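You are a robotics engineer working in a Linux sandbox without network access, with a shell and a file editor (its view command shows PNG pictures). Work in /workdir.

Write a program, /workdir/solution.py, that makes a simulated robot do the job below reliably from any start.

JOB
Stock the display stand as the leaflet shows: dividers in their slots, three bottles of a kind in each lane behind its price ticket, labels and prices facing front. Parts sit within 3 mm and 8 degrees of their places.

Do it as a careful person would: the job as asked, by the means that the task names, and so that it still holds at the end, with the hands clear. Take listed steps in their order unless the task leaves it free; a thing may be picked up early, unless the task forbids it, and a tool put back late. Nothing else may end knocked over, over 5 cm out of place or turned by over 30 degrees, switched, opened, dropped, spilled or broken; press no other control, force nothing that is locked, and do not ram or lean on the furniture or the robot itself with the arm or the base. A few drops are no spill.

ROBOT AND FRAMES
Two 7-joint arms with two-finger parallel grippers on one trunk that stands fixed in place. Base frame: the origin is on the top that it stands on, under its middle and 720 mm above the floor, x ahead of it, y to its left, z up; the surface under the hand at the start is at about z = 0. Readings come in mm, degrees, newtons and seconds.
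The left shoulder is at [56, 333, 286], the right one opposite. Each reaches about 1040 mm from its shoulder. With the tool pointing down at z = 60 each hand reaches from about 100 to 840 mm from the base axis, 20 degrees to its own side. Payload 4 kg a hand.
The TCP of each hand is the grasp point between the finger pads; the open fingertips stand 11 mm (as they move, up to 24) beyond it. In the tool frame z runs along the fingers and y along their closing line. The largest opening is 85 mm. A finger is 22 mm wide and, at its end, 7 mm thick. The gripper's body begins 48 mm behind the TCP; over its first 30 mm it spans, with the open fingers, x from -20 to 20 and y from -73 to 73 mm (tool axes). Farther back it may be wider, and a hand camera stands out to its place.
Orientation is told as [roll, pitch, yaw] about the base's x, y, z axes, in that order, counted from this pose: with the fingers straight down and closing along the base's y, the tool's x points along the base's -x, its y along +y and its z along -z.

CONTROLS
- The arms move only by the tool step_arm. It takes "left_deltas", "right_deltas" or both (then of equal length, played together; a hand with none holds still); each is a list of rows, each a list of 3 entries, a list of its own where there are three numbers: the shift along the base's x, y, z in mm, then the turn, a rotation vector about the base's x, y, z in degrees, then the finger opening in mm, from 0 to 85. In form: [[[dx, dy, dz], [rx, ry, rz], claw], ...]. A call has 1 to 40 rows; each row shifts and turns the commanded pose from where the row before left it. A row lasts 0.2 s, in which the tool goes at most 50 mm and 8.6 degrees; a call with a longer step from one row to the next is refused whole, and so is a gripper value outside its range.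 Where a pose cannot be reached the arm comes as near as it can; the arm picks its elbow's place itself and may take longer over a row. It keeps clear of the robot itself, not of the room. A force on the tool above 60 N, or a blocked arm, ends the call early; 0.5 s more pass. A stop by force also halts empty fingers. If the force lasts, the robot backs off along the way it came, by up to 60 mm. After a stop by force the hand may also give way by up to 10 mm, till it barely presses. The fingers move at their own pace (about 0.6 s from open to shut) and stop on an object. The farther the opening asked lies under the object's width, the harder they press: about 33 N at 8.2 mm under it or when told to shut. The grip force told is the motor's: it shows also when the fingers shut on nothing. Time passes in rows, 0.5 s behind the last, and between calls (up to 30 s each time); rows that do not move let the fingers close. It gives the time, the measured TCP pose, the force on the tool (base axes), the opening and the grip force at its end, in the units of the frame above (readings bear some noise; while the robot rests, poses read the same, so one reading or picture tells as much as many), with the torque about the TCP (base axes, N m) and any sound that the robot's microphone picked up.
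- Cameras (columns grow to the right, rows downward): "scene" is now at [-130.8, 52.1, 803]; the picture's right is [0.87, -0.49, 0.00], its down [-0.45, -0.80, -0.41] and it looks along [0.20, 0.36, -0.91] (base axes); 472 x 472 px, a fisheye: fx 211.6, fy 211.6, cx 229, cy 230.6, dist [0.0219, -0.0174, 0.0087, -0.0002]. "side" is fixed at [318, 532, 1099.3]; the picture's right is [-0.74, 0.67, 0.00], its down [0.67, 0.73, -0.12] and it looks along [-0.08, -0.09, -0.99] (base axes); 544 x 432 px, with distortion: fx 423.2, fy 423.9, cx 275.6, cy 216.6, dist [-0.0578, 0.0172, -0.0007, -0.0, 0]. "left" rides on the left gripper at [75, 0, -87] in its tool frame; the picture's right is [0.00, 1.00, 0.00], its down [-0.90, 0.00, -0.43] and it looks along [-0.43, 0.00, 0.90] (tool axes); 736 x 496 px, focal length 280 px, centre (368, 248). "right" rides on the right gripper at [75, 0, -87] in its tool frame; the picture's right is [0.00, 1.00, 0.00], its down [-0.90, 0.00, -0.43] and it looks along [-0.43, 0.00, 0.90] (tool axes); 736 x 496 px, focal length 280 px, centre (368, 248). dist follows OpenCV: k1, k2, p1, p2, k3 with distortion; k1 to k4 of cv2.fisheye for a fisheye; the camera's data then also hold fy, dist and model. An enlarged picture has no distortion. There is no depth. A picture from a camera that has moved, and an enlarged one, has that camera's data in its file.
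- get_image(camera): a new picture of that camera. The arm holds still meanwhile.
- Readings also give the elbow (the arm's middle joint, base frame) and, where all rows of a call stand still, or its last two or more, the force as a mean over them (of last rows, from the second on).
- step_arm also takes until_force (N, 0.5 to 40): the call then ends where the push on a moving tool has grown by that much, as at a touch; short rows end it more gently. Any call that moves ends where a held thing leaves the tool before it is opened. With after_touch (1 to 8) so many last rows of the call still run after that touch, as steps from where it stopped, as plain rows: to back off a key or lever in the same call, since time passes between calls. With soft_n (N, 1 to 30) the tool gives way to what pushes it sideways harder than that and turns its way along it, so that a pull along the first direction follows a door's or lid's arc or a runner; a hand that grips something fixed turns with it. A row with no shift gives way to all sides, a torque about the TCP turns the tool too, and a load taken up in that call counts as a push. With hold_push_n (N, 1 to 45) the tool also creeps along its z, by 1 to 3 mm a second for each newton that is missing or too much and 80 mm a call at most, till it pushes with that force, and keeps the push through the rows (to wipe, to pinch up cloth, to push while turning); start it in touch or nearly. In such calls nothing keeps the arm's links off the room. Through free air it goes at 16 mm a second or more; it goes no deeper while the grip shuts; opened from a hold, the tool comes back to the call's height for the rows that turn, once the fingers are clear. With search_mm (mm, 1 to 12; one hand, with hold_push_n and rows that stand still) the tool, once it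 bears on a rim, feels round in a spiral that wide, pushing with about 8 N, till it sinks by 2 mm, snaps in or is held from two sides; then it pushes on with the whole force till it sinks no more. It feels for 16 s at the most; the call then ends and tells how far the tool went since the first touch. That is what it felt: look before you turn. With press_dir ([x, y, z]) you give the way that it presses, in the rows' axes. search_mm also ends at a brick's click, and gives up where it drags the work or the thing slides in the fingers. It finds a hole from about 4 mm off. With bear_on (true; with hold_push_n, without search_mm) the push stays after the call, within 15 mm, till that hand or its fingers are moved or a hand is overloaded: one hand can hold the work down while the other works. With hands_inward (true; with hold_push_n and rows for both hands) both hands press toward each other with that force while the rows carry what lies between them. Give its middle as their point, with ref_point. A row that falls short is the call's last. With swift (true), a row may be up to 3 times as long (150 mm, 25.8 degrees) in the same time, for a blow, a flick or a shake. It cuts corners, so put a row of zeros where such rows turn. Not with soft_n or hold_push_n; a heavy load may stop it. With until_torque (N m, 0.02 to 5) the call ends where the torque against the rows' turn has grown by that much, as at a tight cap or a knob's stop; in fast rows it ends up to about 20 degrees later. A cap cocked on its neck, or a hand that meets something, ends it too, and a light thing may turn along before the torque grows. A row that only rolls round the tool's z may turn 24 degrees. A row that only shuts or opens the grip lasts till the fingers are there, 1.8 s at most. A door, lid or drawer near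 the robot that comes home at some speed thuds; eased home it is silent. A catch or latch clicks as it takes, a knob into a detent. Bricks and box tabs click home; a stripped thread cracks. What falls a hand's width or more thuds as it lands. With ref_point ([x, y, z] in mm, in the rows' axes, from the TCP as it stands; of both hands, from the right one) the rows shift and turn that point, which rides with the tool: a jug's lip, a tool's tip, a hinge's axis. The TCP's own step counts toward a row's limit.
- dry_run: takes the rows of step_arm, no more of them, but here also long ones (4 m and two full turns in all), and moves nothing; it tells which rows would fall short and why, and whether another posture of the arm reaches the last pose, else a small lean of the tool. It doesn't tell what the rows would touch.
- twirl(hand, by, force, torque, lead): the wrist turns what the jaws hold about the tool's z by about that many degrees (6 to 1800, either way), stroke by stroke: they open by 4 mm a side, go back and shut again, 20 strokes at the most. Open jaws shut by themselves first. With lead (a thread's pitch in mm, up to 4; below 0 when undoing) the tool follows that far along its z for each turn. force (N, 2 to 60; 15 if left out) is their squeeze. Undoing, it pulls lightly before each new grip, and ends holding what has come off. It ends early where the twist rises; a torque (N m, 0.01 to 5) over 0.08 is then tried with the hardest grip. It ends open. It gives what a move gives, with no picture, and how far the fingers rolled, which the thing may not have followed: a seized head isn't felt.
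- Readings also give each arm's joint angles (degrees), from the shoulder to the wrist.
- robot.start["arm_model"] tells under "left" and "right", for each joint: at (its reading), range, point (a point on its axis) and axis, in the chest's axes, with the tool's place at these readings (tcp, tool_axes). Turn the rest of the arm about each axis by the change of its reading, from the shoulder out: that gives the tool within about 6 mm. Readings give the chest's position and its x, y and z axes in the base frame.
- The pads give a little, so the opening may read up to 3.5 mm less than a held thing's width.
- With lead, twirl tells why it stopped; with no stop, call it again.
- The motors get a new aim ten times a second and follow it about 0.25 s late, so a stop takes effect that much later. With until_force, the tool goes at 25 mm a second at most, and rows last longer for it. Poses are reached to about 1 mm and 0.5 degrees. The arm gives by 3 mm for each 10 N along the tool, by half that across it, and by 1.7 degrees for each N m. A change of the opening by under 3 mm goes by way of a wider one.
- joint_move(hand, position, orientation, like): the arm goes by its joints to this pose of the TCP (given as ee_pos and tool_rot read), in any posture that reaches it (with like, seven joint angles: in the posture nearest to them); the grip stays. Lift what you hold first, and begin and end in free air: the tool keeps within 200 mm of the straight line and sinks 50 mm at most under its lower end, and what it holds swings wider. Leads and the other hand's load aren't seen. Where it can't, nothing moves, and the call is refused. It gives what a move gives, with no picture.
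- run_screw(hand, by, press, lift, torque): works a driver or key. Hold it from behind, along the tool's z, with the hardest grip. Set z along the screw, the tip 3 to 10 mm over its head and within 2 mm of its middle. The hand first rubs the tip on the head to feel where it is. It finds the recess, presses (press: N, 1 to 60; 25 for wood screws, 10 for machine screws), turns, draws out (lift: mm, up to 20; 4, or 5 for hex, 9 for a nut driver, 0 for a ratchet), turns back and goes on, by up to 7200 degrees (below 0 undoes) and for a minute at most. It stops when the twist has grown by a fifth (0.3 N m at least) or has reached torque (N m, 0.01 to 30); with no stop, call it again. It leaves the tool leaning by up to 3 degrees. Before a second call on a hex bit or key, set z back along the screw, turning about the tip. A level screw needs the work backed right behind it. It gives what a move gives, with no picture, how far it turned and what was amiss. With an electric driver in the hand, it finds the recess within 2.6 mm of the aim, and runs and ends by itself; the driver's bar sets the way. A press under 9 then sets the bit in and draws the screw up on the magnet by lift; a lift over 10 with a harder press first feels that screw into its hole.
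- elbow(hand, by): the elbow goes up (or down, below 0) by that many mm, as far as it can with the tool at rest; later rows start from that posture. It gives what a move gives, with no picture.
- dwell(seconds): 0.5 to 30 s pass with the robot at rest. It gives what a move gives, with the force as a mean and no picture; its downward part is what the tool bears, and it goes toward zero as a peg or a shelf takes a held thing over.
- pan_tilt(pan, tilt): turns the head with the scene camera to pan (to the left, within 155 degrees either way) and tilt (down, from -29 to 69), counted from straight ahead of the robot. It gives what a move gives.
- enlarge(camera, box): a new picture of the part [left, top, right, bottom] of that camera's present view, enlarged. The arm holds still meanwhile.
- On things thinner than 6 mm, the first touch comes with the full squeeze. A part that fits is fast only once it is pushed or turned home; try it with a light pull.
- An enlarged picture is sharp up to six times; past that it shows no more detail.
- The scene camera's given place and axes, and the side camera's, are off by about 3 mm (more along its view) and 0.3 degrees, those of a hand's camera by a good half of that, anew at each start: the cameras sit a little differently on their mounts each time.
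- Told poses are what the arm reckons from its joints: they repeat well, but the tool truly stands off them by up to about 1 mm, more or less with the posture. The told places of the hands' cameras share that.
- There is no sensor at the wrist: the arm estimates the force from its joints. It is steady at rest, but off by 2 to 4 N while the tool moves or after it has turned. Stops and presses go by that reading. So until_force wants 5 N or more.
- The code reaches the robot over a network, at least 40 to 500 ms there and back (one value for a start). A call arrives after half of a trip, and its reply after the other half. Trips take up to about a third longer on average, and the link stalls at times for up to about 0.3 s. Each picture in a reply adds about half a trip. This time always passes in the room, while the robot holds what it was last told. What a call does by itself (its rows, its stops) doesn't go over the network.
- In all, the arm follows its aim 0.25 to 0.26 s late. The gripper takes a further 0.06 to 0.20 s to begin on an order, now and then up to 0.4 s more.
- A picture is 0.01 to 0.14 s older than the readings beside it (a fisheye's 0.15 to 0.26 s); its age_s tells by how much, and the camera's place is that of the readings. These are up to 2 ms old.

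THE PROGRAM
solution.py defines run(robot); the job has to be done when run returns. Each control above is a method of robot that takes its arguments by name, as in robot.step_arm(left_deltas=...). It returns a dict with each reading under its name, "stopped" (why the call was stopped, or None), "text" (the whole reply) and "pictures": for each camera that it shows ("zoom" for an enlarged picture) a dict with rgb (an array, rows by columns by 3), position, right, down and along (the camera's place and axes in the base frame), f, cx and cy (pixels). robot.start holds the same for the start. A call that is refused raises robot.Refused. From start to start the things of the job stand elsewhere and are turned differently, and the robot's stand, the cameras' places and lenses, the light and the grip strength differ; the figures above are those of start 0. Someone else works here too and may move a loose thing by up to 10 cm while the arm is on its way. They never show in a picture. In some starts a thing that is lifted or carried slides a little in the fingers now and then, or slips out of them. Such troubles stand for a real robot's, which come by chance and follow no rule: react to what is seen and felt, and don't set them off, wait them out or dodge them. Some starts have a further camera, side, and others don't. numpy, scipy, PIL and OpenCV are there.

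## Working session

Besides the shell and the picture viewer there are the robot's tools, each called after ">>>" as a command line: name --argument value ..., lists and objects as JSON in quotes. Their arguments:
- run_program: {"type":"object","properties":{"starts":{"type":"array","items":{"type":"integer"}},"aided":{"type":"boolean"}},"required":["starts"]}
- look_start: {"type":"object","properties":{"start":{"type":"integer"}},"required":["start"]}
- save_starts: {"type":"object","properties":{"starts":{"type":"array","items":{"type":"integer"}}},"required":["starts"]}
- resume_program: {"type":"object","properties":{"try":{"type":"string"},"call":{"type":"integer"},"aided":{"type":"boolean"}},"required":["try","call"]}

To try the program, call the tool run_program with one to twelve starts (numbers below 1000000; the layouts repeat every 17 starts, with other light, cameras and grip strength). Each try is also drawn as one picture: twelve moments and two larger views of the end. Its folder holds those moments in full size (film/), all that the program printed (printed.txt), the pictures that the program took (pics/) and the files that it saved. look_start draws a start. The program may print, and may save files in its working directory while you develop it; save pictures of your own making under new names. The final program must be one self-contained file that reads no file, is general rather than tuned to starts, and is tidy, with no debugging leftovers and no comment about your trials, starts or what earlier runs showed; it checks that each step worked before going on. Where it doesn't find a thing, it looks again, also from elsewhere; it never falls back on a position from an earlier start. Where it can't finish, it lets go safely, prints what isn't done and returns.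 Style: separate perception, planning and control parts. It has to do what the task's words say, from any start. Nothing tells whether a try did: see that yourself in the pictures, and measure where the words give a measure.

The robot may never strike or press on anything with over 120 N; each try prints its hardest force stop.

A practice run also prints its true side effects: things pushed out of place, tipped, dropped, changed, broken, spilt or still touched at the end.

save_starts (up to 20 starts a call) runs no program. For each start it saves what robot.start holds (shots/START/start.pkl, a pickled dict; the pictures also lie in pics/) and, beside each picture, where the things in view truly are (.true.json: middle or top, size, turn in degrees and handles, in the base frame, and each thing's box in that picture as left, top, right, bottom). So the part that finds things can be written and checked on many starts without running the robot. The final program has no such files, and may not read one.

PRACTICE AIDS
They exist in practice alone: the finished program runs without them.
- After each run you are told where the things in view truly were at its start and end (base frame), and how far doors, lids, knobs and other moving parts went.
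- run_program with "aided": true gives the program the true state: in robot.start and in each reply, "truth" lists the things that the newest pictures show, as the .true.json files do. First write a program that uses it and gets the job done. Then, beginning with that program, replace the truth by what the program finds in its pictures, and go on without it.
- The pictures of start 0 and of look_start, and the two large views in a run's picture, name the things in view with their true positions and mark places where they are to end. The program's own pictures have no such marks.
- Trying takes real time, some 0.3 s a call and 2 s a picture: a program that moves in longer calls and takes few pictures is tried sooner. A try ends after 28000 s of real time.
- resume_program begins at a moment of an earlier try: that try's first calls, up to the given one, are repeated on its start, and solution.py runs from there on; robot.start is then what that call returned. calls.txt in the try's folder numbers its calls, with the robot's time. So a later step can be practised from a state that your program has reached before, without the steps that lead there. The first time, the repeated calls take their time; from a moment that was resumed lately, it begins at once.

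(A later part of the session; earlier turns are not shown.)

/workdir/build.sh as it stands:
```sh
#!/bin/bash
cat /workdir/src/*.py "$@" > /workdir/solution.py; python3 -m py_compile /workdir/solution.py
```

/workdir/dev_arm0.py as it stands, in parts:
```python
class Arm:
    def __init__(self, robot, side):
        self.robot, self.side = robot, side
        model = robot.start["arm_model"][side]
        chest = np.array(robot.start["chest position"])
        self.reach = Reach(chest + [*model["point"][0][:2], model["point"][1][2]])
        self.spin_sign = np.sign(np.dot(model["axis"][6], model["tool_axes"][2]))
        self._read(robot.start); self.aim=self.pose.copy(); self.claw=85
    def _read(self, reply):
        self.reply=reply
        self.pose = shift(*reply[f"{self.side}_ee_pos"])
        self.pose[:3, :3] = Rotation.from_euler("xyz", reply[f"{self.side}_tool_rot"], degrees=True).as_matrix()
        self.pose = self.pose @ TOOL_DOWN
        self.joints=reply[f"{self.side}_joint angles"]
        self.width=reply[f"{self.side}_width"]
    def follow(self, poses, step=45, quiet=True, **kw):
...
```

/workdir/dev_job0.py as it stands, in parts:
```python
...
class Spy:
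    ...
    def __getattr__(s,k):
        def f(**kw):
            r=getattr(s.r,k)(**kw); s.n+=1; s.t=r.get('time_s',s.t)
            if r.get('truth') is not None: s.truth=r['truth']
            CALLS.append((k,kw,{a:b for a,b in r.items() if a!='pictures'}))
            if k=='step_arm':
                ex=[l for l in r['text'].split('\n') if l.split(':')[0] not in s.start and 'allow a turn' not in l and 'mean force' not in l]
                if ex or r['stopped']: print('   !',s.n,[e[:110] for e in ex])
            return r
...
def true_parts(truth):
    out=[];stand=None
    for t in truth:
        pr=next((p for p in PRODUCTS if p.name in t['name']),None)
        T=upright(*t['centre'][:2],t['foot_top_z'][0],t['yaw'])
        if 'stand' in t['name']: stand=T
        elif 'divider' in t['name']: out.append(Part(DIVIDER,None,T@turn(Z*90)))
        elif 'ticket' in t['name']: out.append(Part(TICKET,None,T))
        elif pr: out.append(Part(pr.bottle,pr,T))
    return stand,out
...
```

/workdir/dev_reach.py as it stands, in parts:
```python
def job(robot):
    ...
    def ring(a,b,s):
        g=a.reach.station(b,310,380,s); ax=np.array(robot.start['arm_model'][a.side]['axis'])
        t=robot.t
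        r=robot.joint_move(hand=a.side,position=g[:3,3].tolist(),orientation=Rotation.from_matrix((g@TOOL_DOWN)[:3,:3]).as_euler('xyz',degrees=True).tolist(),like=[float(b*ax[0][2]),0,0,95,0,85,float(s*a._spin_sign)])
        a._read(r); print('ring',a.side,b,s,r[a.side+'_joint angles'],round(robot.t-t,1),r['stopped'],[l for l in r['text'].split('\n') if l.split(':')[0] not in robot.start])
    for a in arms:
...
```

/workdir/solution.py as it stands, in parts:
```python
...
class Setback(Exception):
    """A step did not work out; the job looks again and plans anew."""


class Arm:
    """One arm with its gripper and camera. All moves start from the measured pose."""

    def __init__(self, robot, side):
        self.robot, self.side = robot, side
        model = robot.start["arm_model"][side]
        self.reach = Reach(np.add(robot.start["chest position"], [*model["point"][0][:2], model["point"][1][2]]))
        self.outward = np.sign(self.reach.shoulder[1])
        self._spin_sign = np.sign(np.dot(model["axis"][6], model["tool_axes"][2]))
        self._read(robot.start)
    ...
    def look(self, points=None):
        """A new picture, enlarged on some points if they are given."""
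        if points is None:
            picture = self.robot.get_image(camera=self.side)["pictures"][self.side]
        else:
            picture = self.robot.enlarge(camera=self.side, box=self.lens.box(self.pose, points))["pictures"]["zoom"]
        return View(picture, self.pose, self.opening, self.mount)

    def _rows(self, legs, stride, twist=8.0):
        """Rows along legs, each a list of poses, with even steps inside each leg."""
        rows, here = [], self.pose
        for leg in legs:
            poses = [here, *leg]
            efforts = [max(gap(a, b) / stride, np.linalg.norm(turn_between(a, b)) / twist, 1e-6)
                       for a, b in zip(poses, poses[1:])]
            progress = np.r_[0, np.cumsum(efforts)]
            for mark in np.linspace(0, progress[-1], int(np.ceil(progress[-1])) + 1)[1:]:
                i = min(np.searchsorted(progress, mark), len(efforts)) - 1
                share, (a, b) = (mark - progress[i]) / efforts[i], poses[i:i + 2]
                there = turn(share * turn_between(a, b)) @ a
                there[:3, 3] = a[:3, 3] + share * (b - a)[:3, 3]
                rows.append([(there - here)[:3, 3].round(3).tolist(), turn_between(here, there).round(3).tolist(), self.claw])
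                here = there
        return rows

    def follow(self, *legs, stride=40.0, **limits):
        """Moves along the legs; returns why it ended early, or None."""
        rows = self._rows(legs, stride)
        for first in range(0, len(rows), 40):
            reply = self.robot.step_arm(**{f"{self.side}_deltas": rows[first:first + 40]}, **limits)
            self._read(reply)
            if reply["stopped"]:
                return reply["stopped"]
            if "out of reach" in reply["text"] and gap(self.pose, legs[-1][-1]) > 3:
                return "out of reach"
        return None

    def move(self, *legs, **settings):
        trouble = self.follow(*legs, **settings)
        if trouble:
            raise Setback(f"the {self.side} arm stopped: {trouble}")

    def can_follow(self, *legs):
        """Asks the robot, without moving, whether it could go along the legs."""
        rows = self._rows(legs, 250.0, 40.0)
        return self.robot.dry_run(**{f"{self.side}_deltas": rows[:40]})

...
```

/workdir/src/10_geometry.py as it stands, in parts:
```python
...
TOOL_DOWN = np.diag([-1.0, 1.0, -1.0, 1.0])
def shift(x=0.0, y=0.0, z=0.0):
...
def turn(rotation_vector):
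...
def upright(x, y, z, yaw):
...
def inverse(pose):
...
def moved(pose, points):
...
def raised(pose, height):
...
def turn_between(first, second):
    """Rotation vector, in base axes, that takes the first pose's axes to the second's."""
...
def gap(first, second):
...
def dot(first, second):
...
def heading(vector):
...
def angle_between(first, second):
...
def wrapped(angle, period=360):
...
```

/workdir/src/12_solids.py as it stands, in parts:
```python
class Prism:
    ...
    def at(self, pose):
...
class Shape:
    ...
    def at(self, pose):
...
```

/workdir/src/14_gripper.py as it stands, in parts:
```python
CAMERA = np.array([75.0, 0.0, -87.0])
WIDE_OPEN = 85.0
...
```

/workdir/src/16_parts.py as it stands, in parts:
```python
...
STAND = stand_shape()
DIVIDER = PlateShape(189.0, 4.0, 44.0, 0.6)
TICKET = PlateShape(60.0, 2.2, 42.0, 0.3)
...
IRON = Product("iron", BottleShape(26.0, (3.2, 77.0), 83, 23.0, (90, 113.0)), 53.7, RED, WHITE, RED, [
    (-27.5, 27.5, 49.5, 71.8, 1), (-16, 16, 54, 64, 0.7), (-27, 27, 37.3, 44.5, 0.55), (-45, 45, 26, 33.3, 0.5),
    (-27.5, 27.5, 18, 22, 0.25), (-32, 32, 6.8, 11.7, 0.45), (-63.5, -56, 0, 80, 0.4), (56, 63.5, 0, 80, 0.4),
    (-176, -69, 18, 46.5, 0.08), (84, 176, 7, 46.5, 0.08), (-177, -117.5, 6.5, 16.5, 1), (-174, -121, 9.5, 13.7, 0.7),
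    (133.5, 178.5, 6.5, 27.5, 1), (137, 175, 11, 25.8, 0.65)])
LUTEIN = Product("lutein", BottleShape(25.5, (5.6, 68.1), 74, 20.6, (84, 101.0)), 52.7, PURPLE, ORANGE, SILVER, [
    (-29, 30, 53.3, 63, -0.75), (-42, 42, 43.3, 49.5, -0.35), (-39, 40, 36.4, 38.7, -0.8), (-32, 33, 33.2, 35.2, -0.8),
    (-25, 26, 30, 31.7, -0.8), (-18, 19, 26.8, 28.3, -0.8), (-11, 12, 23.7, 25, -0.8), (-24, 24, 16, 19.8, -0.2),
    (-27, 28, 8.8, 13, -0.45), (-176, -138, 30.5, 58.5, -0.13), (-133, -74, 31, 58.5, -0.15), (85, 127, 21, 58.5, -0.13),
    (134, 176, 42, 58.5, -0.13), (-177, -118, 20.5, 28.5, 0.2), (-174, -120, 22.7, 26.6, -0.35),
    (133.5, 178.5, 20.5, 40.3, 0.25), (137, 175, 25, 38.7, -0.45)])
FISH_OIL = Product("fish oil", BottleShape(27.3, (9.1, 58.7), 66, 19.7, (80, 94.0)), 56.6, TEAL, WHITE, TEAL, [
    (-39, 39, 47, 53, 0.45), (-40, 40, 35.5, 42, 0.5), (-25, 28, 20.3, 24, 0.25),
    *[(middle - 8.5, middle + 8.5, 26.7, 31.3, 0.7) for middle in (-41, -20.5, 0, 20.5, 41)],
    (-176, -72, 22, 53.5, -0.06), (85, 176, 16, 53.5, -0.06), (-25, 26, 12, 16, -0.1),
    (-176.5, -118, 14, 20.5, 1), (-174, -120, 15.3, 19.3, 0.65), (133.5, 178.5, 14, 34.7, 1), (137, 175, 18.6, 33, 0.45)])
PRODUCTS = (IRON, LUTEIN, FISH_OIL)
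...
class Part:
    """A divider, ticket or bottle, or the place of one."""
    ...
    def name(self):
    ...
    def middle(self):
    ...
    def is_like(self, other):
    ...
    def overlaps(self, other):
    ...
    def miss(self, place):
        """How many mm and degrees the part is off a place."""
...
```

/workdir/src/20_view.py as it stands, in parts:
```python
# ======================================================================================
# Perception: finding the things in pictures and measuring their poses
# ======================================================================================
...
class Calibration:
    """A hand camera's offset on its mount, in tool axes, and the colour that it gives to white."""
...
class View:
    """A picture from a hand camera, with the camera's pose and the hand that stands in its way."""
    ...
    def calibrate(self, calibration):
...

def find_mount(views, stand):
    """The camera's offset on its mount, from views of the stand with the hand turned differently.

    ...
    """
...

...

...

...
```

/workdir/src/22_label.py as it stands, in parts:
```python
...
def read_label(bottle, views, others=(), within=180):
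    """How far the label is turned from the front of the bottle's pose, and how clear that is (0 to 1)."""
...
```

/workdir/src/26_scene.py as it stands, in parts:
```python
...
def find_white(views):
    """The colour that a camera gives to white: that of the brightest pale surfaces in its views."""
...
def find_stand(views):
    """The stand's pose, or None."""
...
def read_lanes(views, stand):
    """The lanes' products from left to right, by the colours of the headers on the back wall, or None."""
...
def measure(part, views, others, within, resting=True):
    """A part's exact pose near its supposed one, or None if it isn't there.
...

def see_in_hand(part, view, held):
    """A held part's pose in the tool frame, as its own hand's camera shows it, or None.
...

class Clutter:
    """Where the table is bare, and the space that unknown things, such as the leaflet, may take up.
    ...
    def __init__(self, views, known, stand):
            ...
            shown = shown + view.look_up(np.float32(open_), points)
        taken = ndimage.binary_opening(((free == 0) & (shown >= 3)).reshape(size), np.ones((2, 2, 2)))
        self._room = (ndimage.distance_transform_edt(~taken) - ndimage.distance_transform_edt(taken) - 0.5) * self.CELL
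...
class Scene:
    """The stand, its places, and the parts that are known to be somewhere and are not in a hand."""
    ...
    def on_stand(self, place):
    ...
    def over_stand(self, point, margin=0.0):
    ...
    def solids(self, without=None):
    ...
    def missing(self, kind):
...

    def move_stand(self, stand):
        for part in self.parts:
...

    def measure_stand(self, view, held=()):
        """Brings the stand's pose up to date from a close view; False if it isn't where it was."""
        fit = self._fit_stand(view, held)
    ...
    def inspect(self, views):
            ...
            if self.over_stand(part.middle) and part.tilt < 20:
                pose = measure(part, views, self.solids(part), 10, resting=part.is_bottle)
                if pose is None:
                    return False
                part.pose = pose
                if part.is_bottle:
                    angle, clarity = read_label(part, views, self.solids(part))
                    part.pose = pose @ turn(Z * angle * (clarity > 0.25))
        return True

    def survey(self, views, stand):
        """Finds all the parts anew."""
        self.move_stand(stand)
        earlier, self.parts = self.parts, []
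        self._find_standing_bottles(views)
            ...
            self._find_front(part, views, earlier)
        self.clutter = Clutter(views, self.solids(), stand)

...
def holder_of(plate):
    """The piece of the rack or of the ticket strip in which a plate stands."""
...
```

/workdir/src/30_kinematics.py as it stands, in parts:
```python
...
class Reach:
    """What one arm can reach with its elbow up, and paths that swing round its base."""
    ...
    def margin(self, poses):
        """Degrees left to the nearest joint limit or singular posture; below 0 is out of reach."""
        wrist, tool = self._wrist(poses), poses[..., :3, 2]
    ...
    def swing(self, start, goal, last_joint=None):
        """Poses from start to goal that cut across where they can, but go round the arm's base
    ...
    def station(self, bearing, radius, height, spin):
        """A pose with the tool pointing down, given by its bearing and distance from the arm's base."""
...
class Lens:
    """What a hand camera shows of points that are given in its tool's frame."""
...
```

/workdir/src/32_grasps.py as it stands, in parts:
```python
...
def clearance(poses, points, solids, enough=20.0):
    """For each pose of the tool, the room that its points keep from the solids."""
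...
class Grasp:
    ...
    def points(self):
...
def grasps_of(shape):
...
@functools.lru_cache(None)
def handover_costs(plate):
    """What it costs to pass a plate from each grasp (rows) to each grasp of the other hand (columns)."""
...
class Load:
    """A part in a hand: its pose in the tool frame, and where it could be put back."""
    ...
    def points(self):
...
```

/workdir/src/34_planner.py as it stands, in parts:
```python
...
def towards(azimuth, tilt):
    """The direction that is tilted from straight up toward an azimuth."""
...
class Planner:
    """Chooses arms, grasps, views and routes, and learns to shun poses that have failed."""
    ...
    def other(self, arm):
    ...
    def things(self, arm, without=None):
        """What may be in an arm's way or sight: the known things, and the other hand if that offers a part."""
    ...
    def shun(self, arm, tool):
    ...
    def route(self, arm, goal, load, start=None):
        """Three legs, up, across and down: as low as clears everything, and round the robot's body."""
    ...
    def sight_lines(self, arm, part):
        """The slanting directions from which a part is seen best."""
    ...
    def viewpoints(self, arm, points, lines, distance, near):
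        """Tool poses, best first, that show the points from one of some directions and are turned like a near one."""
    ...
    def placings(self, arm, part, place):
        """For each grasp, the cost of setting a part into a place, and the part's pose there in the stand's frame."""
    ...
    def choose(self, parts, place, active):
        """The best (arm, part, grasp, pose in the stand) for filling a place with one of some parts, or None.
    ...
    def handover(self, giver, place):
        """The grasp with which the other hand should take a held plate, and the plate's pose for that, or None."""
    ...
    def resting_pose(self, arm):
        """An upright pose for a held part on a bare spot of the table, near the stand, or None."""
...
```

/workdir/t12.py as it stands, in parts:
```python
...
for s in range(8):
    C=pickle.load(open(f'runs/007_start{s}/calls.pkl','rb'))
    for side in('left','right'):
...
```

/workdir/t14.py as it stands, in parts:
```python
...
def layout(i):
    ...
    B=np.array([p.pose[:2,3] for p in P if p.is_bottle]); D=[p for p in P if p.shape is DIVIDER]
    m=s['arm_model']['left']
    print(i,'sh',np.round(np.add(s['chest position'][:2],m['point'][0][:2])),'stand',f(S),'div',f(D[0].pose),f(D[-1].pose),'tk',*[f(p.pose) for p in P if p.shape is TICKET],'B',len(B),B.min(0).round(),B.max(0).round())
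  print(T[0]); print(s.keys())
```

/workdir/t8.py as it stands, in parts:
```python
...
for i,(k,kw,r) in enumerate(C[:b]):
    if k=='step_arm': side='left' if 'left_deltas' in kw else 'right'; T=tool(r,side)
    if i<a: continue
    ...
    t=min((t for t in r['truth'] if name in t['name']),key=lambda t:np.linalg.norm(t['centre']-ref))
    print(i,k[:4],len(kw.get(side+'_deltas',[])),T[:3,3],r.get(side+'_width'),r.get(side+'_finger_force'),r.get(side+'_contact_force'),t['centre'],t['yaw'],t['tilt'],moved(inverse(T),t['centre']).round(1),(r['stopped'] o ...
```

```bash
cd /workdir && cat > src/40_control.py <<'E'
# ======================================================================================
# Control: moving the arms, and the steps of handling a part
# ======================================================================================

class Setback(Exception):
    """A step did not work out; the job looks again and plans anew."""


class Arm:
    """One arm with its gripper and camera. All moves start from the measured pose."""

    def __init__(self, robot, side):
        self.robot, self.side = robot, side
        model = robot.start["arm_model"][side]
        self.reach = Reach(np.add(robot.start["chest position"], [*model["point"][0][:2], model["point"][1][2]]))
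        self.outward = np.sign(self.reach.shoulder[1])
        self._bearing_sign = np.sign(model["axis"][0][2])
        self._spin_sign = np.sign(np.dot(model["axis"][6], model["tool_axes"][2]))
        self._read(robot.start)
        self.claw, self.load = WIDE_OPEN, None
        self.calibration = Calibration(np.eye(4), np.full(3, 200.0))
        self.lens = Lens(self.look())

    def _read(self, reply):
        self.pose = shift(*reply[f"{self.side}_ee_pos"])
        self.pose[:3, :3] = Rotation.from_euler("xyz", reply[f"{self.side}_tool_rot"], degrees=True).as_matrix()
        self.pose = self.pose @ TOOL_DOWN
        joints = reply[f"{self.side}_joint angles"]
        self.twist, self.last_joint = abs(joints[2]), self._spin_sign * joints[6]
        self.opening = float(np.clip(reply[f"{self.side}_width"], 0, WIDE_OPEN))
        return reply

    def look(self, points=None):
        """A new picture, enlarged on some points if they are given."""
        if points is None:
            picture = self.robot.get_image(camera=self.side)["pictures"][self.side]
        else:
            box = self.lens.box(moved(inverse(self.pose), points))
            picture = self.robot.enlarge(camera=self.side, box=box)["pictures"]["zoom"]
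        return View(picture, self.pose, self.opening, self.calibration)

    def _rows(self, legs, stride, twist=8.0):
        """Rows along legs, each a list of poses, with even steps inside each leg."""
        rows, here = [], self.pose
        for leg in legs:
            poses = [here, *leg]
            efforts = [max(gap(a, b) / stride, np.linalg.norm(turn_between(a, b)) / twist, 1e-6)
                       for a, b in zip(poses, poses[1:])]
            progress = np.r_[0, np.cumsum(efforts)]
            for mark in np.linspace(0, progress[-1], int(np.ceil(progress[-1])) + 1)[1:]:
                i = min(np.searchsorted(progress, mark), len(efforts)) - 1
                share, (a, b) = (mark - progress[i]) / efforts[i], poses[i:i + 2]
                there = turn(share * turn_between(a, b)) @ a
                there[:3, 3] = a[:3, 3] + share * (b - a)[:3, 3]
                rows.append([(there - here)[:3, 3].round(3).tolist(), turn_between(here, there).round(3).tolist(), self.claw])
                here = there
        return rows

    def _step(self, rows, **limits):
        reply = self._read(self.robot.step_arm(**{f"{self.side}_deltas": rows}, **limits))
        if self.load and ("left the tool" in (reply["stopped"] or "") or not self.holds(self.load.grasp.width)):
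            name, self.load = self.load.part.name, None
            raise Setback(f"the {name} slipped out of the {self.side} hand")
        return reply

    def holds(self, width):
        return max(width - 5, width / 2) < self.opening < width + 3

    def follow(self, *legs, stride=40.0, **limits):
        """Moves along the legs; returns why it ended early, or None."""
        rows = self._rows(legs, stride)
        for first in range(0, len(rows), 40):
            reply = self._step(rows[first:first + 40], **limits)
            if reply["stopped"]:
                return reply["stopped"]
        goal = legs[-1][-1]
        return "out of reach" if gap(self.pose, goal) > 6 or np.linalg.norm(turn_between(self.pose, goal)) > 4 else None

    def move(self, *legs, **settings):
        trouble = self.follow(*legs, **settings)
        if trouble:
            raise Setback(f"the {self.side} arm stopped: {trouble}")

    def creep(self, goal, stride=5.0):
        """Goes slowly toward a goal till it is there or touches something; returns the mm that are left."""
        for _ in range(6):
            before = self.pose
            if not self.follow([goal], stride=stride, until_force=7) or min(gap(self.pose, before), gap(self.pose, goal)) < 1.5:
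                break
        return gap(self.pose, goal)

    def feel_down(self):
        """Feels round for the slot on whose rim a held plate stands."""
        self._step(self._rows([[self.pose]], 1.0), hold_push_n=8, search_mm=3, press_dir=[0, 0, -1])

    def can_follow(self, *legs):
        """Asks the robot, without moving, whether it could go along the legs."""
        rows = next(rows for rows in (self._rows(legs, 40.0 * k, 10.0 * k) for k in itertools.count(1)) if len(rows) <= 40)
        try:
            return "every row is in reach" in self.robot.dry_run(**{f"{self.side}_deltas": rows})["text"]
        except self.robot.Refused:
            return False

    def grip(self, claw):
        self.claw = float(claw)
        self.follow([self.pose])

    def reposture(self, station):
        """Goes by its joints to a station, with the elbow straight above the arm."""
        like = [self._bearing_sign * self.reach.bearing(station), 15, 0, 80, 0, 85, self._spin_sign * self.reach.spin(station)]
        orientation = Rotation.from_matrix((station @ TOOL_DOWN)[:3, :3]).as_euler("xyz", degrees=True)
        try:
            self._read(self.robot.joint_move(hand=self.side, position=station[:3, 3].tolist(),
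                                             orientation=orientation.tolist(), like=[float(angle) for angle in like]))
        except self.robot.Refused:
            self.move(self.reach.swing(self.pose, station, self.last_joint))
        if gap(self.pose, station) > 10:
            raise Setback(f"the {self.side} arm did not get to its station")


E
cat > src/42_hands.py <<'E'
class Hands:
    """The steps that the two arms can take. One arm works while the other waits at its side."""

    RING_RADIUS, RING_HEIGHT = 420.0, 380.0

    def __init__(self, planner):
        self.planner, self.active = planner, None

    @property
    def scene(self):
        return self.planner.scene

    def travel(self, arm, goal, down=True):
        """Goes to a goal or to a pose straight above it; it feels its way wherever it sinks among things."""
        up, across, _ = self.planner.route(arm, goal, arm.load)
        trouble = arm.follow(up, across)
        if not trouble and down and gap(across[-1], goal) > 1 and arm.creep(goal) > 4:
            trouble = "something is in the way"
        if trouble:
            self.planner.shun(arm, goal)
            raise Setback(f"the {arm.side} arm stopped: {trouble}")

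    def _swing_round(self, arm, bearing, spin):
        arm.claw = WIDE_OPEN if arm.pose[2, 3] > ABOVE_BOTTLES else arm.claw
        if arm.pose[2, 3] < self.RING_HEIGHT - 70:
            above = arm.reach.station(arm.reach.bearing(arm.pose), self.RING_RADIUS, self.RING_HEIGHT, np.clip(arm.last_joint, -150, 150))
            trouble = arm.follow(*self.planner.route(arm, above, None)[:2])
            if arm.pose[2, 3] < 250:
                raise Setback(f"the {arm.side} arm cannot rise: {trouble}")
        arm.reposture(arm.reach.station(bearing, self.RING_RADIUS, self.RING_HEIGHT, spin))

    def park(self, arm):
        if abs(arm.reach.bearing(arm.pose) - 90 * arm.outward) > 5 or arm.pose[2, 3] < self.RING_HEIGHT - 10:
            self._swing_round(arm, 90 * arm.outward, np.clip(arm.last_joint, -90, 90))

    def face(self, arm, tool):
        """Brings an arm into a fresh posture near a pose, if it is far from it or has wound itself up."""
        bearing = arm.outward * np.clip(arm.outward * arm.reach.bearing(tool), -50, 90)
        if abs(bearing - arm.reach.bearing(arm.pose)) > 80 or arm.twist > 55:
            self._swing_round(arm, bearing, np.clip(arm.reach.spin(tool), -150, 150))

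    def call(self, arm, tool):
        """Makes an arm the working one, about to go to a pose."""
        self.park(self.planner.other(arm))
        self.face(arm, tool)
        self.active = arm

    def look_from(self, arm, station):
        self.call(arm, station)
        arm.claw = WIDE_OPEN
        self.travel(arm, station)
        return arm.look()

    def look_at(self, arm, shape, pose, lines, distance, near):
        """An enlarged view of a thing from one of some directions."""
        arm.claw = WIDE_OPEN
        for _ in range(8):
            for tool in self.planner.viewpoints(arm, moved(pose, shape.core), lines, distance, near)[:1]:
                if arm.can_follow(*self.planner.route(arm, tool, None)):
                    self.travel(arm, tool)
                    return arm.look(moved(pose, shape.corners))
                self.planner.shun(arm, tool)
        raise Setback(f"the {arm.side} arm finds no place to look from")

    def look_at_stand(self, arm, directions):
        """Views of the stand from (azimuth, tilt) directions, where azimuth 0 is its front."""
        stand = self.scene.stand
        over = arm.reach.station(heading(stand[:3, 3] - arm.reach.shoulder), self.RING_RADIUS, self.RING_HEIGHT, 0)
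        self.call(arm, over)
        return [self.look_at(arm, STAND, stand, [towards(heading(-stand[:3, 1]) + azimuth, tilt)], 310,
                             over @ turn(Z * arm.last_joint)) for azimuth, tilt in directions]

    def examine(self, arm, part, near):
        """Measures a part and reads its label, from as many sides as that takes; returns the views."""
        views, lines, others = [], self.planner.sight_lines(arm, part), self.planner.things(arm, part)
        while len(lines) and len(views) < 3:
            views.append(self.look_at(arm, part.shape, part.pose, lines, 270, near))
            if not remeasure(part, views, others, 10, part.tilt < 3):
                raise Setback(f"the {part.name} is not where it was")
            if find_front(part, views, others) and (part.tilt < 3 or len(views) > 1):
                break
            lines = lines[angle_between(lines, views[-1].eye - part.middle) > 35]
        return views

    def can_take(self, arm, part, grasp, goal):
        """Whether the robot confirms the way to a grasp and, if a goal is given, on to there."""
        tool = part.pose @ grasp.pose
        legs = [*self.planner.route(arm, tool @ shift(z=-HOVER), None), [tool]]
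        arm.claw = grasp.opening + 6.0
        possible = arm.can_follow(*legs)
        if possible and goal is not None:
            start, tool = tool, goal @ grasp.pose
            possible = arm.can_follow(*legs, *self.planner.route(arm, tool, Load(part, grasp, inverse(grasp.pose)), start))
        if not possible:
            self.planner.shun(arm, tool)
        return possible

    def take(self, arm, part, grasp, views):
        """Measures a part once more from right above it, and grips it."""
        others, resting = self.planner.things(arm, part), part.tilt < 3
        room = clearance([part.pose @ grasp.pose], grasp.points, others + self.planner.body + [TABLE])[0]
        arm.claw = float(min(grasp.opening + 2 * np.clip(room - 4, 0, 7), WIDE_OPEN))
        self.travel(arm, part.pose @ grasp.pose @ shift(z=-HOVER))
        if not remeasure(part, [arm.look()] + ([] if resting else views), others, 6, resting):
            raise Setback(f"the {part.name} is not where it was")
        tool = part.pose @ grasp.pose
        arm.move([tool @ shift(z=-30)])
        short = arm.creep(tool)
        if short < 3.5:
            arm.grip(0)
        if short >= 3.5 or not arm.holds(grasp.width):
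            self.planner.shun(arm, tool)
            self._withdraw(arm, max(arm.opening + 6, grasp.opening))
            raise Setback(f"the {arm.side} hand did not get hold of the {part.name}")
        self.scene.parts.remove(part)
        origin = part.pose if resting and not self.scene.over_stand(part.middle) else None
        arm.load = Load(part, grasp, between_pads(inverse(arm.pose) @ tool) @ inverse(grasp.pose), origin)
        arm.load.slip_check = SlipCheck(part, self._look_at_load(arm), arm.load.pose)

    def lift(self, arm):
        arm.move([shift(z=25) @ arm.pose], stride=8)

    @staticmethod
    def _look_at_load(arm):
        corners = moved(arm.load.pose, arm.load.part.shape.corners)
        whole = arm.load.part.is_bottle or not arm.load.grasp.final
        return arm.look(None if whole else moved(arm.pose, corners[corners[:, 0] >= np.median(corners[:, 0])]))

    def _check_load(self, arm):
        """Brings the held part's pose in the hand up to date; returns a whole view."""
        view = self._look_at_load(arm)
        arm.load.pose = arm.load.slip_check.pose(view, self.scene.solids())
        return view if arm.load.part.is_bottle else arm.look()

    def _withdraw(self, arm, opening):
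        arm.load = None
        arm.grip(min(opening, WIDE_OPEN))
        arm.follow([arm.pose @ shift(z=-HOVER)], stride=12)

    def _release(self, arm, pose):
        self.scene.parts.append(arm.load.part.at(pose))
        self._withdraw(arm, arm.load.grasp.opening)

    def insert(self, arm, pose):
        """Sets the held part into the stand, at a pose in the stand's frame."""
        load = arm.load
        entry, allowance = (22, 4.5) if load.part.is_bottle else (22, 11) if load.part.shape is DIVIDER else (13, 6)

        def aim(height, back=0):
            return self.scene.stand @ shift(0, back, height) @ pose @ inverse(load.pose)

        def check():
            view = self._check_load(arm)
            if not self.scene.measure_stand(view, load.part.at(arm.pose @ load.pose).solids):
                raise Setback("the stand is not where it was")

        self.travel(arm, aim(entry + 32), down=False)
        check()
        ways = np.array([aim(entry + 12, back) for back in (0, -2, 2, -4, 4)])
        above = ways[clearance(ways, load.points, self.scene.solids(), 4.5).argmax()]
        arm.move([raised(above, arm.pose[2, 3])])
        arm.creep(above)
        for _ in range(3):
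            check()
            arm.creep(aim(entry + 3))
            if arm.creep(aim(-0.7), stride=2) > allowance and not load.part.is_bottle:
                arm.feel_down()
            if arm.pose[2, 3] - aim(0)[2, 3] < allowance:
                return self._release(arm, self.scene.stand @ pose)
            arm.move([shift(z=12) @ arm.pose], stride=8)
        self.planner.shun(arm, aim(0))
        raise Setback(f"the {load.part.name} does not go into its place")

    def set_down(self, arm, pose=None):
        """Stands the held part at a pose, or else on a bare spot of the table."""
        self._check_load(arm)
        pose = self.planner.resting_pose(arm) if pose is None else pose
        if pose is None:
            raise Setback(f"there is no spot for the {arm.load.part.name}")
        tool = pose @ inverse(arm.load.pose)
        self.travel(arm, shift(z=25) @ tool)
        arm.creep(shift(z=-2) @ tool, stride=2)
        self._release(arm, pose)

    def hand_over(self, giver, place):
        """Passes the held plate to the other hand, and returns that one's arm."""
        taker, part, meeting = self.planner.other(giver), giver.load.part, self.planner.handover(giver, place)
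        if meeting is None:
            raise Setback(f"there is no way to pass the {part.name} on")
        grasp, pose = meeting
        self.travel(giver, pose @ inverse(giver.load.pose))
        part.pose = giver.pose @ giver.load.pose
        self.scene.parts.append(part)
        self._swing_round(taker, 20 * taker.outward, np.clip(taker.reach.spin(pose @ grasp.pose), -150, 150))
        views = self.examine(taker, part, pose @ grasp.pose)
        giver.load.pose = inverse(giver.pose) @ part.pose
        if not self.can_take(taker, part, grasp, None):
            self.scene.parts.remove(part)
            self.park(taker)
            return giver
        self.take(taker, part, grasp, views)
        self._withdraw(giver, giver.load.grasp.opening)
        giver.follow([giver.pose @ shift(z=-HOVER)])
        self.travel(giver, giver.reach.station(20 * giver.outward, self.RING_RADIUS, self.RING_HEIGHT, np.clip(giver.last_joint, -150, 150)))
        self.park(giver)
        self.active = taker
        return taker


def between_pads(offset):
    """What is left of a part's offset from its grasp once the pads have centred it."""
    return shift(offset[0, 3], 0, offset[2, 3]) @ turn(Y * turn_between(np.eye(4), offset)[1])


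E
cat > src/50_job.py <<'E'
# ======================================================================================
# The job
# ======================================================================================

class Job:
    """Works through the leaflet. After a setback it puts down what it holds, looks at everything again and goes on."""

    # (bearing toward the arm's own side, distance from its base, spin of the tool)
    STATIONS = ((40, 300, -120), (35, 480, 0), (40, 300, 0), (40, 300, 120),
                (-40, 300, 120), (-40, 300, 0), (-35, 480, 0), (-40, 300, -120))
    FURTHER_STATIONS = ((-45, 520, -70), (-10, 560, -140), (0, 400, 60), (20, 560, 140), (70, 520, 70), (85, 350, -60))
    ALL_ROUND = ((-120, 16), (0, 16), (120, 16))
    FROM_THE_FRONT = ((-70, 28), (0, 32), (70, 28))
    STAGE_ENDS = (4, 7, 10, 13, 16)
    MOST_SETBACKS = 10

    def __init__(self, robot):
        self.robot = robot
        self.arms = [Arm(robot, "left"), Arm(robot, "right")]
        self.planner = Planner(self.arms)
        self.hands = Hands(self.planner)
        self.calibrated = set()

    @property
    def scene(self):
        return self.planner.scene

    def run(self):
        for _ in range(self.MOST_SETBACKS):
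            if self._try(self.free_hands, self.survey, self.stock):
                break
        self._try(self.free_hands)
        for arm in self.arms:
            self._try(functools.partial(self.hands.park, arm))
        self.report()

    def _try(self, *steps):
        try:
            for step in steps:
                step()
        except (Setback, self.robot.Refused) as trouble:
            print(f"Setback: {trouble}")
            return False
        return True

    def free_hands(self):
        """Puts a held part back, or on the table; at worst it is lowered till it touches, and let go."""
        for arm in self.arms:
            if arm.load:
                self._try(functools.partial(self.hands.park, self.planner.other(arm)))
                self._try(functools.partial(self.hands.set_down, arm, arm.load.origin))
            if arm.load:
                arm.creep(shift(z=-arm.pose[2, 3]) @ arm.pose)
            if arm.claw == 0:
                self.hands._withdraw(arm, arm.opening + 12)

    def survey(self):
        """Finds the stand and all the parts, from further stations too if something is missing."""
        views = {arm: [] for arm in self.arms}
        for stations in (self.STATIONS, self.FURTHER_STATIONS):
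            for arm in sorted(self.arms, key=lambda arm: arm is not self.hands.active):
                views[arm] += [self.hands.look_from(arm, arm.reach.station(bearing * arm.outward, radius, Hands.RING_HEIGHT, spin))
                               for bearing, radius, spin in stations]
            lacking = self._read_survey(views)
            if not lacking:
                return
        raise Setback(f"not found: {', '.join(lacking)}")

    def _read_survey(self, views):
        """Brings the scene up to date from each arm's views; returns the names of what isn't found."""
        for arm in self.arms:
            if arm not in self.calibrated:
                arm.calibration.white = find_white(views[arm])
            for view in views[arm]:
                view.calibrate(arm.calibration)
        every_view = sum(views.values(), [])
        stand = find_stand(every_view)
        if stand is None:
            return ["the stand"]
        if self.scene is None:
            products = read_lanes(every_view, stand)
            if products is None:
                return ["the lanes' headers"]
            self.planner.scene = Scene(stand, products)
        self.scene.move_stand(stand)
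        for arm in sorted(set(self.arms) - self.calibrated, key=lambda arm: arm is not self.hands.active):
            self._calibrate(arm, views[arm])
        self.scene.survey(every_view)
        return sorted({place.name for place in self.scene.places if self.scene.missing(place)})

    def _calibrate(self, arm, views):
        mount, disagreement = find_mount(self.hands.look_at_stand(arm, self.ALL_ROUND), self.scene.stand)
        if disagreement > 2.5:
            raise Setback(f"the {arm.side} camera's views of the stand disagree")
        arm.calibration.mount = mount
        self.calibrated.add(arm)
        for view in views:
            view.calibrate(arm.calibration)

    def inspect(self):
        if not self.scene.inspect(self.hands.look_at_stand(self.hands.active, self.FROM_THE_FRONT)):
            raise Setback("the stand does not look as it should")

    def stock(self):
        """Takes the leaflet's steps in order; each is inspected, and put right, before the next."""
        places = self.scene.places
        if any(self.scene.occupant(place) for place in places):
            self.inspect()
        for first, end in zip((0, *self.STAGE_ENDS), self.STAGE_ENDS):
            for slack in (2.0, 2.3, 2.6, 2.9):
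                begun = any(self.scene.occupant(place) for place in places[end:])
                wrong = [place for index, place in enumerate(places[:end])
                         if not self.scene.is_filled(place, slack if index >= first and not begun else 2.9)]
                if not wrong:
                    break
                for place in wrong:
                    self.fill(place)
                self.inspect()

    def fill(self, place):
        for _ in range(4):
            if self.deliver(self.fetch(place), place):
                return
        raise Setback(f"no {place.name} could be brought to its place")

    def _choose(self, parts, place):
        """The best (arm, part, grasp) that the robot confirms to be in reach."""
        for _ in range(30):
            choice = self.planner.choose(parts, place, self.hands.active)
            if choice is None:
                break
            arm, part, grasp, pose = choice
            self.hands.call(arm, part.pose @ grasp.pose)
            if self.hands.can_take(arm, part, grasp, None if pose is None else self.scene.stand @ pose):
                return arm, part, grasp
        raise Setback(f"no {place.name} is in reach")

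    def fetch(self, place):
        """Picks up a part that belongs in a place, or is in its way; returns the arm that holds it."""
        arm, part, grasp = self._choose(self.scene.candidates(place), place)
        for _ in range(3):
            expected = part.at(part.pose)
            views = self.hands.examine(arm, part, part.pose @ grasp.pose)
            if np.linalg.norm(turn_between(part.pose, expected.pose)) < 12:
                break
            arm, part, grasp = self._choose([part], place)
        self.hands.take(arm, part, grasp, views)
        self.hands.lift(arm)
        return arm

    def deliver(self, arm, place):
        """Sets the held part into its place, and tells whether it did; a bottle may have to be regrasped first."""
        for _ in range(6):
            load = arm.load
            costs, poses = self.planner.placings(arm, load.part, place)
            index = grasps_of(load.part.shape).index(load.grasp)
            if costs[index] < np.inf:
                tool = self.scene.stand @ poses[index] @ inverse(load.pose)
                if arm.can_follow(*self.planner.route(arm, tool, load)):
                    self.hands.insert(arm, poses[index])
                    return True
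                self.planner.shun(arm, tool)
            if load.part.is_bottle:
                self.hands.set_down(arm)
                return False
            arm = self.hands.hand_over(arm, place)
        raise Setback(f"the {place.name} cannot be brought to its place")

    def report(self):
        if self.scene is None:
            print("Not done: the stand was not found.")
            return
        left = [place.name for place in self.scene.places if not self.scene.is_filled(place, 3.0)]
        print(f"Not done: {', '.join(left)}." if left else "The stand is stocked.")


def run(robot):
    Job(robot).run()
E
python3 - <<'E'
s=open('/workdir/src/26_scene.py').read()
s=s.replace('''class Clutter:''','''class SlipCheck:
    """Tells from the hand camera whether a part has slid in the fingers since it was gripped."""

    def __init__(self, part, view, held):
        self.part, self.held, self.first = part, held, see_in_hand(part, view, held)

    def pose(self, view, others):
        """The part's present pose in the tool frame."""
        held, now = self.held, see_in_hand(self.part, view, self.held)
        if now is not None:
            now = now if self.first is None else now @ inverse(self.first) @ held
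            way = np.linalg.norm(moved(now, self.part.shape.corners) - moved(held, self.part.shape.corners), axis=1).max()
            held = now if way > (2.5 if self.part.is_bottle else 0.7) else held
        if self.part.is_bottle:
            angle, clarity = read_label(self.part.at(view.tool @ held), [view], others, 24)
            held = held @ turn(Z * angle * (clarity > 0.4 and abs(angle) > 2.5))
        return held


class Clutter:''')
s=s.replace('''def see_in_hand(''','''def remeasure(part, views, others, within, resting):
    """Brings a part's pose up to date; False if it isn't there."""
    pose = measure(part, views, others, within, resting)
    part.pose = part.pose if pose is None else pose
    return pose is not None


def find_front(part, views, others):
    """Turns a standing bottle's pose to where its label is; False if the views don't tell."""
    if not part.is_bottle or part.tilt > 20:
        return True
    angle, clarity = read_label(part, views, others)
    if clarity > 0.25:
        part.pose = part.pose @ turn(Z * angle)
    return clarity > 0.25


def see_in_hand(''')
s=s.replace('''                pose = measure(part, views, self.solids(part), 10, resting=part.is_bottle)
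                if pose is None:
                    return False
                part.pose = pose
                if part.is_bottle:
                    angle, clarity = read_label(part, views, self.solids(part))
                    part.pose = pose @ turn(Z * angle * (clarity > 0.25))
''','''                if not remeasure(part, views, self.solids(part), 10, part.is_bottle):
                    return False
                find_front(part, views, self.solids(part))
''')
s=s.replace('''    def survey(self, views, stand):
        """Finds all the parts anew."""
        self.move_stand(stand)
''','''    def survey(self, views):
        """Finds all the parts anew."""
''').replace("Clutter(views, self.solids(), stand)","Clutter(views, self.solids(), self.stand)")
s=s.replace('''    def move_stand(self, stand):''','''    def occupant(self, place):
        """The part that stands in a place, well or badly, or None."""
        misses = [(part.miss(self.on_stand(place))[0], part) for part in self.parts if part.is_like(place) and part.tilt < 20]
        return next((part for miss, part in misses if miss < 20), None)

    def is_filled(self, place, slack):
        """Whether the place's part is within slack mm of it, and within as many degrees as go with that."""
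        part, slack = self.occupant(place), slack if place.is_bottle else 3.0
        return part is not None and bool(np.all(np.array(part.miss(self.on_stand(place))) <= (slack, slack * 8 / 3)))

    def strays(self):
        """The parts that are on the stand but not in a place."""
        placed = [self.occupant(place) for place in self.places]
        return [part for part in self.parts if part not in placed and self.over_stand(moved(part.pose, part.shape.skin)).any()]

    def is_blocked(self, place, part):
        way_in = [place.at(shift(z=height) @ self.stand @ place.pose) for height in (0, 40)]
        return any(stray.overlaps(way) or way.overlaps(stray) for stray in self.strays() if stray is not part for way in way_in)

    def candidates(self, place):
        """The parts of which one is to be moved next in order to fill a place."""
        placed = [self.occupant(each) for each in self.places]
        loose = [part for part in self.parts if part.is_like(place) and part not in placed]
        return ([part for part in self.strays() if part.is_bottle or part in loose]
                or [part for part in [self.occupant(place)] if part] or [part for part in loose if part.tilt > 3] or loose)

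    def move_stand(self, stand):''')
s=s.replace("taken = ndimage.binary_opening(((free == 0) & (shown >= 3)).reshape(size), np.ones((2, 2, 2)))","""beyond_robot = (points[:, 0] > 280) & (points[:, 2] < points[:, 0] - 280)
        taken = ndimage.binary_opening(((free == 0) & (shown >= 3) & beyond_robot).reshape(size), np.ones((2, 2, 2)))""")
open('/workdir/src/26_scene.py','w').write(s)
E
cat > dev_spy.py <<'E'


import pickle,builtins,time,sys,traceback
_LF=open('log.txt','w')
def print(*a): builtins.print(*a,file=_LF,flush=True)
CALLS=[]; SPY=[]
class Spy:
    def __init__(s,robot): s.r=robot; s.start=robot.start; s.Refused=robot.Refused; s.truth=robot.start.get('truth'); s.n=0; s.t=0; SPY.append(s)
    def __getattr__(s,k):
        def f(**kw):
            try: r=getattr(s.r,k)(**kw)
            except s.Refused as e: print('   ! refused',k,str(e)[:200]); raise
            s.n+=1; s.t=r.get('time_s',s.t)
            if r.get('truth') is not None: s.truth=r['truth']
            CALLS.append((k,kw,{a:b for a,b in r.items() if a!='pictures'}))
            if k in('step_arm','joint_move'):
                ex=[l for l in r['text'].split('\n') if l.split(':')[0] not in s.start and 'allow a turn' not in l and 'mean force' not in l]
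                if ex or r['stopped']: print('   !',s.n,[e[:130] for e in ex])
            if k=='joint_move': print('   jm',s.n,kw['hand'],r[kw['hand']+'_joint angles'])
            if k=='dry_run' and 'every row is in reach' not in r['text']: print('   dry',s.n,r['text'][:230].replace('\n',' '))
            return r
        return f
def true_parts(truth):
    out=[];stand=None
    for t in truth:
        pr=next((p for p in PRODUCTS if p.name in t['name']),None)
        T=upright(*t['centre'][:2],t['foot_top_z'][0],t['yaw'])
        if 'stand' in t['name']: stand=T
        elif 'divider' in t['name']: out.append(Part(DIVIDER,None,T@turn(Z*90)))
        elif 'ticket' in t['name']: out.append(Part(TICKET,None,T))
        elif pr: out.append(Part(pr.bottle,pr,T))
    return stand,out
LOG=[]
_look=Arm.look
def look(self,points=None):
    tag='/'.join(f.name for f in traceback.extract_stack()[:-1] if f.name in('survey','_calibrate','inspect','examine','take','insert','_look_at_load','set_down','hand_over'))
    sc=JOB[0].scene if JOB else None
    P=lambda p:(p.name,p.pose.copy())
    v=_look(self,points); LOG.append(dict(tag=tag,n=self.robot.n,side=self.side,tool=v.tool,opening=v.opening,mount=self.calibration.mount,white=self.calibration.white,truth=self.robot.truth,
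        stand=sc and sc.stand,parts=sc and [P(p) for p in sc.parts],load=self.load and (self.load.part.name,self.load.pose))); return v
Arm.look=look
JOB=[]; FITS=[]
def wrap(owner,name,before=None,after=None):
    g=globals(); f=g[name] if owner is None else getattr(owner,name)
    def w(*a,**k):
        b=before(*a,**k) if before else None
        r=f(*a,**k)
        if after: after(r,b,*a,**k)
        return r
    if owner is None: g[name]=w
    else: setattr(owner,name,w)
def terr(part):
    T=[t for t in SPY[0].truth or [] if part.name.split()[-1] in t['name']]
    if not T: return ''
    t=min(T,key=lambda t:np.linalg.norm(t['centre']-part.middle))
    return 'terr %s yaw %.0f tilt %.0f/%.0f'%((part.middle-t['centre']).round(1),wrapped(heading(part.pose[:3,0])-t['yaw'],90 if part.shape is DIVIDER else 360),part.tilt,t['tilt'])
def stamp(): return '[%d %.0fs cpu%.0f]'%(SPY[0].n,SPY[0].t,time.process_time())
def gname(g,shape): return 'g%d w%.0f lean%.0f'%(grasps_of(shape).index(g),g.width,angle_between(g.pose[:3,2],-Z))
def sc_state(sc): return ' '.join('%.1f/%.0f'%sc.occupant(p).miss(sc.on_stand(p)) if sc.occupant(p) else '-' for p in sc.places)
def true_state(sc):
    if not SPY[0].truth: return ''
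    S,P=true_parts(SPY[0].truth)
    if S is None: return ''
    return ' '.join('%.1f/%.0f'%m if m[0]<20 else '-' for m in (min([q.miss(p.at(S@p.pose)) for q in P if q.shape is p.shape]+[(99,0)]) for p in sc.places))
wrap(EdgeFit,'refine',None,lambda r,b,*a,**k:FITS.append((r.support,r.count,r.numbers)))
wrap(Job,'run',lambda s:JOB.append(s))
wrap(Job,'fill',lambda s,p:print('==',stamp(),p.name,s.scene.places.index(p)))
wrap(Job,'_read_survey',lambda *a:print('survey',stamp()),lambda r,b,s,v:print('surveyed',stamp(),r,*([] if not s.scene else ['\n      %s %s %s'%(p.name,p.middle.round(),terr(p)) for p in s.scene.parts if p.tilt>3])))
wrap(None,'find_mount',None,lambda r,b,*a:print('mount',moved(r[0],CAMERA)-CAMERA,turn_between(np.eye(4),r[0]),round(r[1],2)))
wrap(Hands,'can_take',None,lambda r,b,s,arm,part,g,goal:print('   can_take',r,arm.side,part.name,part.middle.round(),gname(g,part.shape),'direct' if goal is not None else 'regrasp','twist',arm.twist))
wrap(None,'remeasure',lambda p,*a:p.middle,lambda r,b,p,v,*a:(not r or not any(f.name=='inspect' for f in traceback.extract_stack())) and print('   measure',r,p.name,len(v),(p.middle-b).round(1),'sup %.2f'%FITS[-1][0],terr(p)))
wrap(None,'read_label',None,lambda r,b,*a:any(f.name in('examine','insert') for f in traceback.extract_stack()) and print('   label %.1f %.2f'%r))
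wrap(None,'see_in_hand',None,lambda r,b,p,v,h:print('   in hand',FITS[-1][2].round(1),'sup %.2f'%FITS[-1][0],'w',v.opening,terr(p.at(v.tool@h))))
wrap(SlipCheck,'pose',None,lambda r,b,s,v,o:abs(r-s.held).max()>1e-6 and print('   SLID',(r-s.held)[:3,3],turn_between(s.held,r),terr(s.part.at(v.tool@r))))
wrap(Scene,'measure_stand',None,lambda r,b,*a:print('   stand',FITS[-1][2].round(1),'sup %.2f n%.0f'%FITS[-1][:2]))
wrap(Scene,'inspect',None,lambda r,b,s,v:print('INSPECT',stamp(),r,sc_state(s),'\n   true',true_state(s)))
wrap(Hands,'_release',lambda s,arm,pose:print('   release',stamp(),moved(inverse(pose),(arm.pose@arm.load.pose)[:3,3]),CALLS[-1][2].get(arm.side+'_contact_force')))
wrap(Planner,'handover',None,lambda r,b,s,g,p:print('   handover',stamp(),g.side,r and (gname(r[0],g.load.part.shape),r[1][:3,3].round())))
def run(robot):
    np.set_printoptions(suppress=True,precision=2,linewidth=200)
    try: Job(Spy(robot)).run(); print('END',stamp())
    except Exception: print(traceback.format_exc()); raise
    finally: pickle.dump(LOG,open('log.pkl','wb')); pickle.dump(CALLS,open('calls.pkl','wb'))
E
./build.sh dev_spy.py && cat > t15.py <<'E'
__name__='x'; exec(open('t14.py').read())
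class FakeRobot:
    def __init__(s,st): s.start=st
    def get_image(s,camera): return s.start
def setup(i):
    T,s=layout(i); S,P=true_parts(T); r=FakeRobot(s); arms=[Arm(r,'left'),Arm(r,'right')]; pl=Planner(arms); sc=pl.scene=Scene(S,PRODUCTS)
    tk=sorted([p for p in P if p.shape is TICKET],key=lambda p:p.pose[1,3])
    if len(tk)==2: tk.insert(0,tk[0].at(2*tk[0].pose-tk[1].pose)); P.append(tk[0])
    for p,pr in zip(tk,(IRON,FISH_OIL,LUTEIN)): p.product=pr
    sc.parts=P; sc.holders=[x for p in P if not p.is_bottle for x in holder_of(p)]
    return arms,pl,sc
if sys.argv[0]=='t15.py':
  for i in map(int,sys.argv[1:]):
    arms,pl,sc=setup(i); act=arms[0]; out=[]; t=time.time(); tr=0
    for place in sc.places:
        c=pl.choose(sc.candidates(place),place,act)
        if c is None: out.append('NONE'); continue
        act,part,g,pose=c; s='%s%.0f'%(act.side[0],angle_between(g.pose[:3,2],-Z))
        if pose is None: s+='*'
        else:
            t1=time.time(); legs=pl.route(act,sc.stand@pose@g.pose,Load(part,g,inverse(g.pose)),part.pose@g.pose); tr+=time.time()-t1
            s+='/m%.0f/h%.0f'%(act.reach.margin(np.array(sum(legs,[part.pose@g.pose]))).min(),legs[0][0][2,3])
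        out.append(s); sc.parts.remove(part); sc.parts.append(sc.on_stand(place))
    print(i,round(time.time()-t),round(tr),*out)
E
python3 t15.py 0 1 4 7 13 16
```

```text
0 9 2 l20/m20/h135 l20/m17/h135 l20/m16/h135 r0/m37/h134 r0* r10/m10/h129 r0/m16/h128 l0/m14/h236 l0/m11/h248 l0/m11/h242 l0/m6/h260 l15/m15/h250 l15/m15/h243 l15/m1/h261 NONE l15/m5/h243
1 9 3 l0/m10/h134 l0/m14/h134 l0/m19/h134 l0/m23/h134 l10/m16/h129 l10/m22/h129 l0/m15/h128 l0/m21/h188 r0/m22/h248 r0/m26/h242 r0/m34/h260 r15/m20/h250 r15/m15/h243 l0/m11/h260 NONE l15/m3/h243
4 9 2 r10/m24/h135 r10/m20/h135 r10/m17/h135 r20/m21/h135 l30* l60* l10/m16/h129 l0/m21/h212 l0/m16/h248 l0/m21/h242 l0/m8/h260 l0/m14/h248 l0/m20/h242 l0/m7/h260 NONE r15/m13/h243
7 8 3 l0/m6/h134 l10/m21/h135 l10/m20/h135 l10/m20/h135 l0/m-3/h128 l40/m-1/h127 r0/m22/h128 l0/m24/h248 l0/m20/h248 l0/m20/h242 l0/m18/h260 l15/m4/h250 l0/m13/h242 l0/m8/h260 NONE l15/m17/h243
13 12 5 r0/m17/h134 r0/m15/h134 r0/m13/h134 r0/m11/h134 l10/m12/h129 l10/m19/h129 l0/m12/h128 l15/m7/h237 l15/m16/h226 l0/m13/h206 l15/m3/h261 r15/m25/h250 r15/m10/h231 l30/m14/h260 NONE l45/m2/h228
16 10 3 l10/m21/h159 l10/m24/h147 l10/m8/h135 r20/m11/h135 l20* r30/m-4/h128 r50* r0/m25/h224 r0/m18/h248 r0/m10/h242 r0/m20/h260 r0/m12/h248 l0/m20/h242 l0/m25/h260 NONE r30/m10/h242
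```

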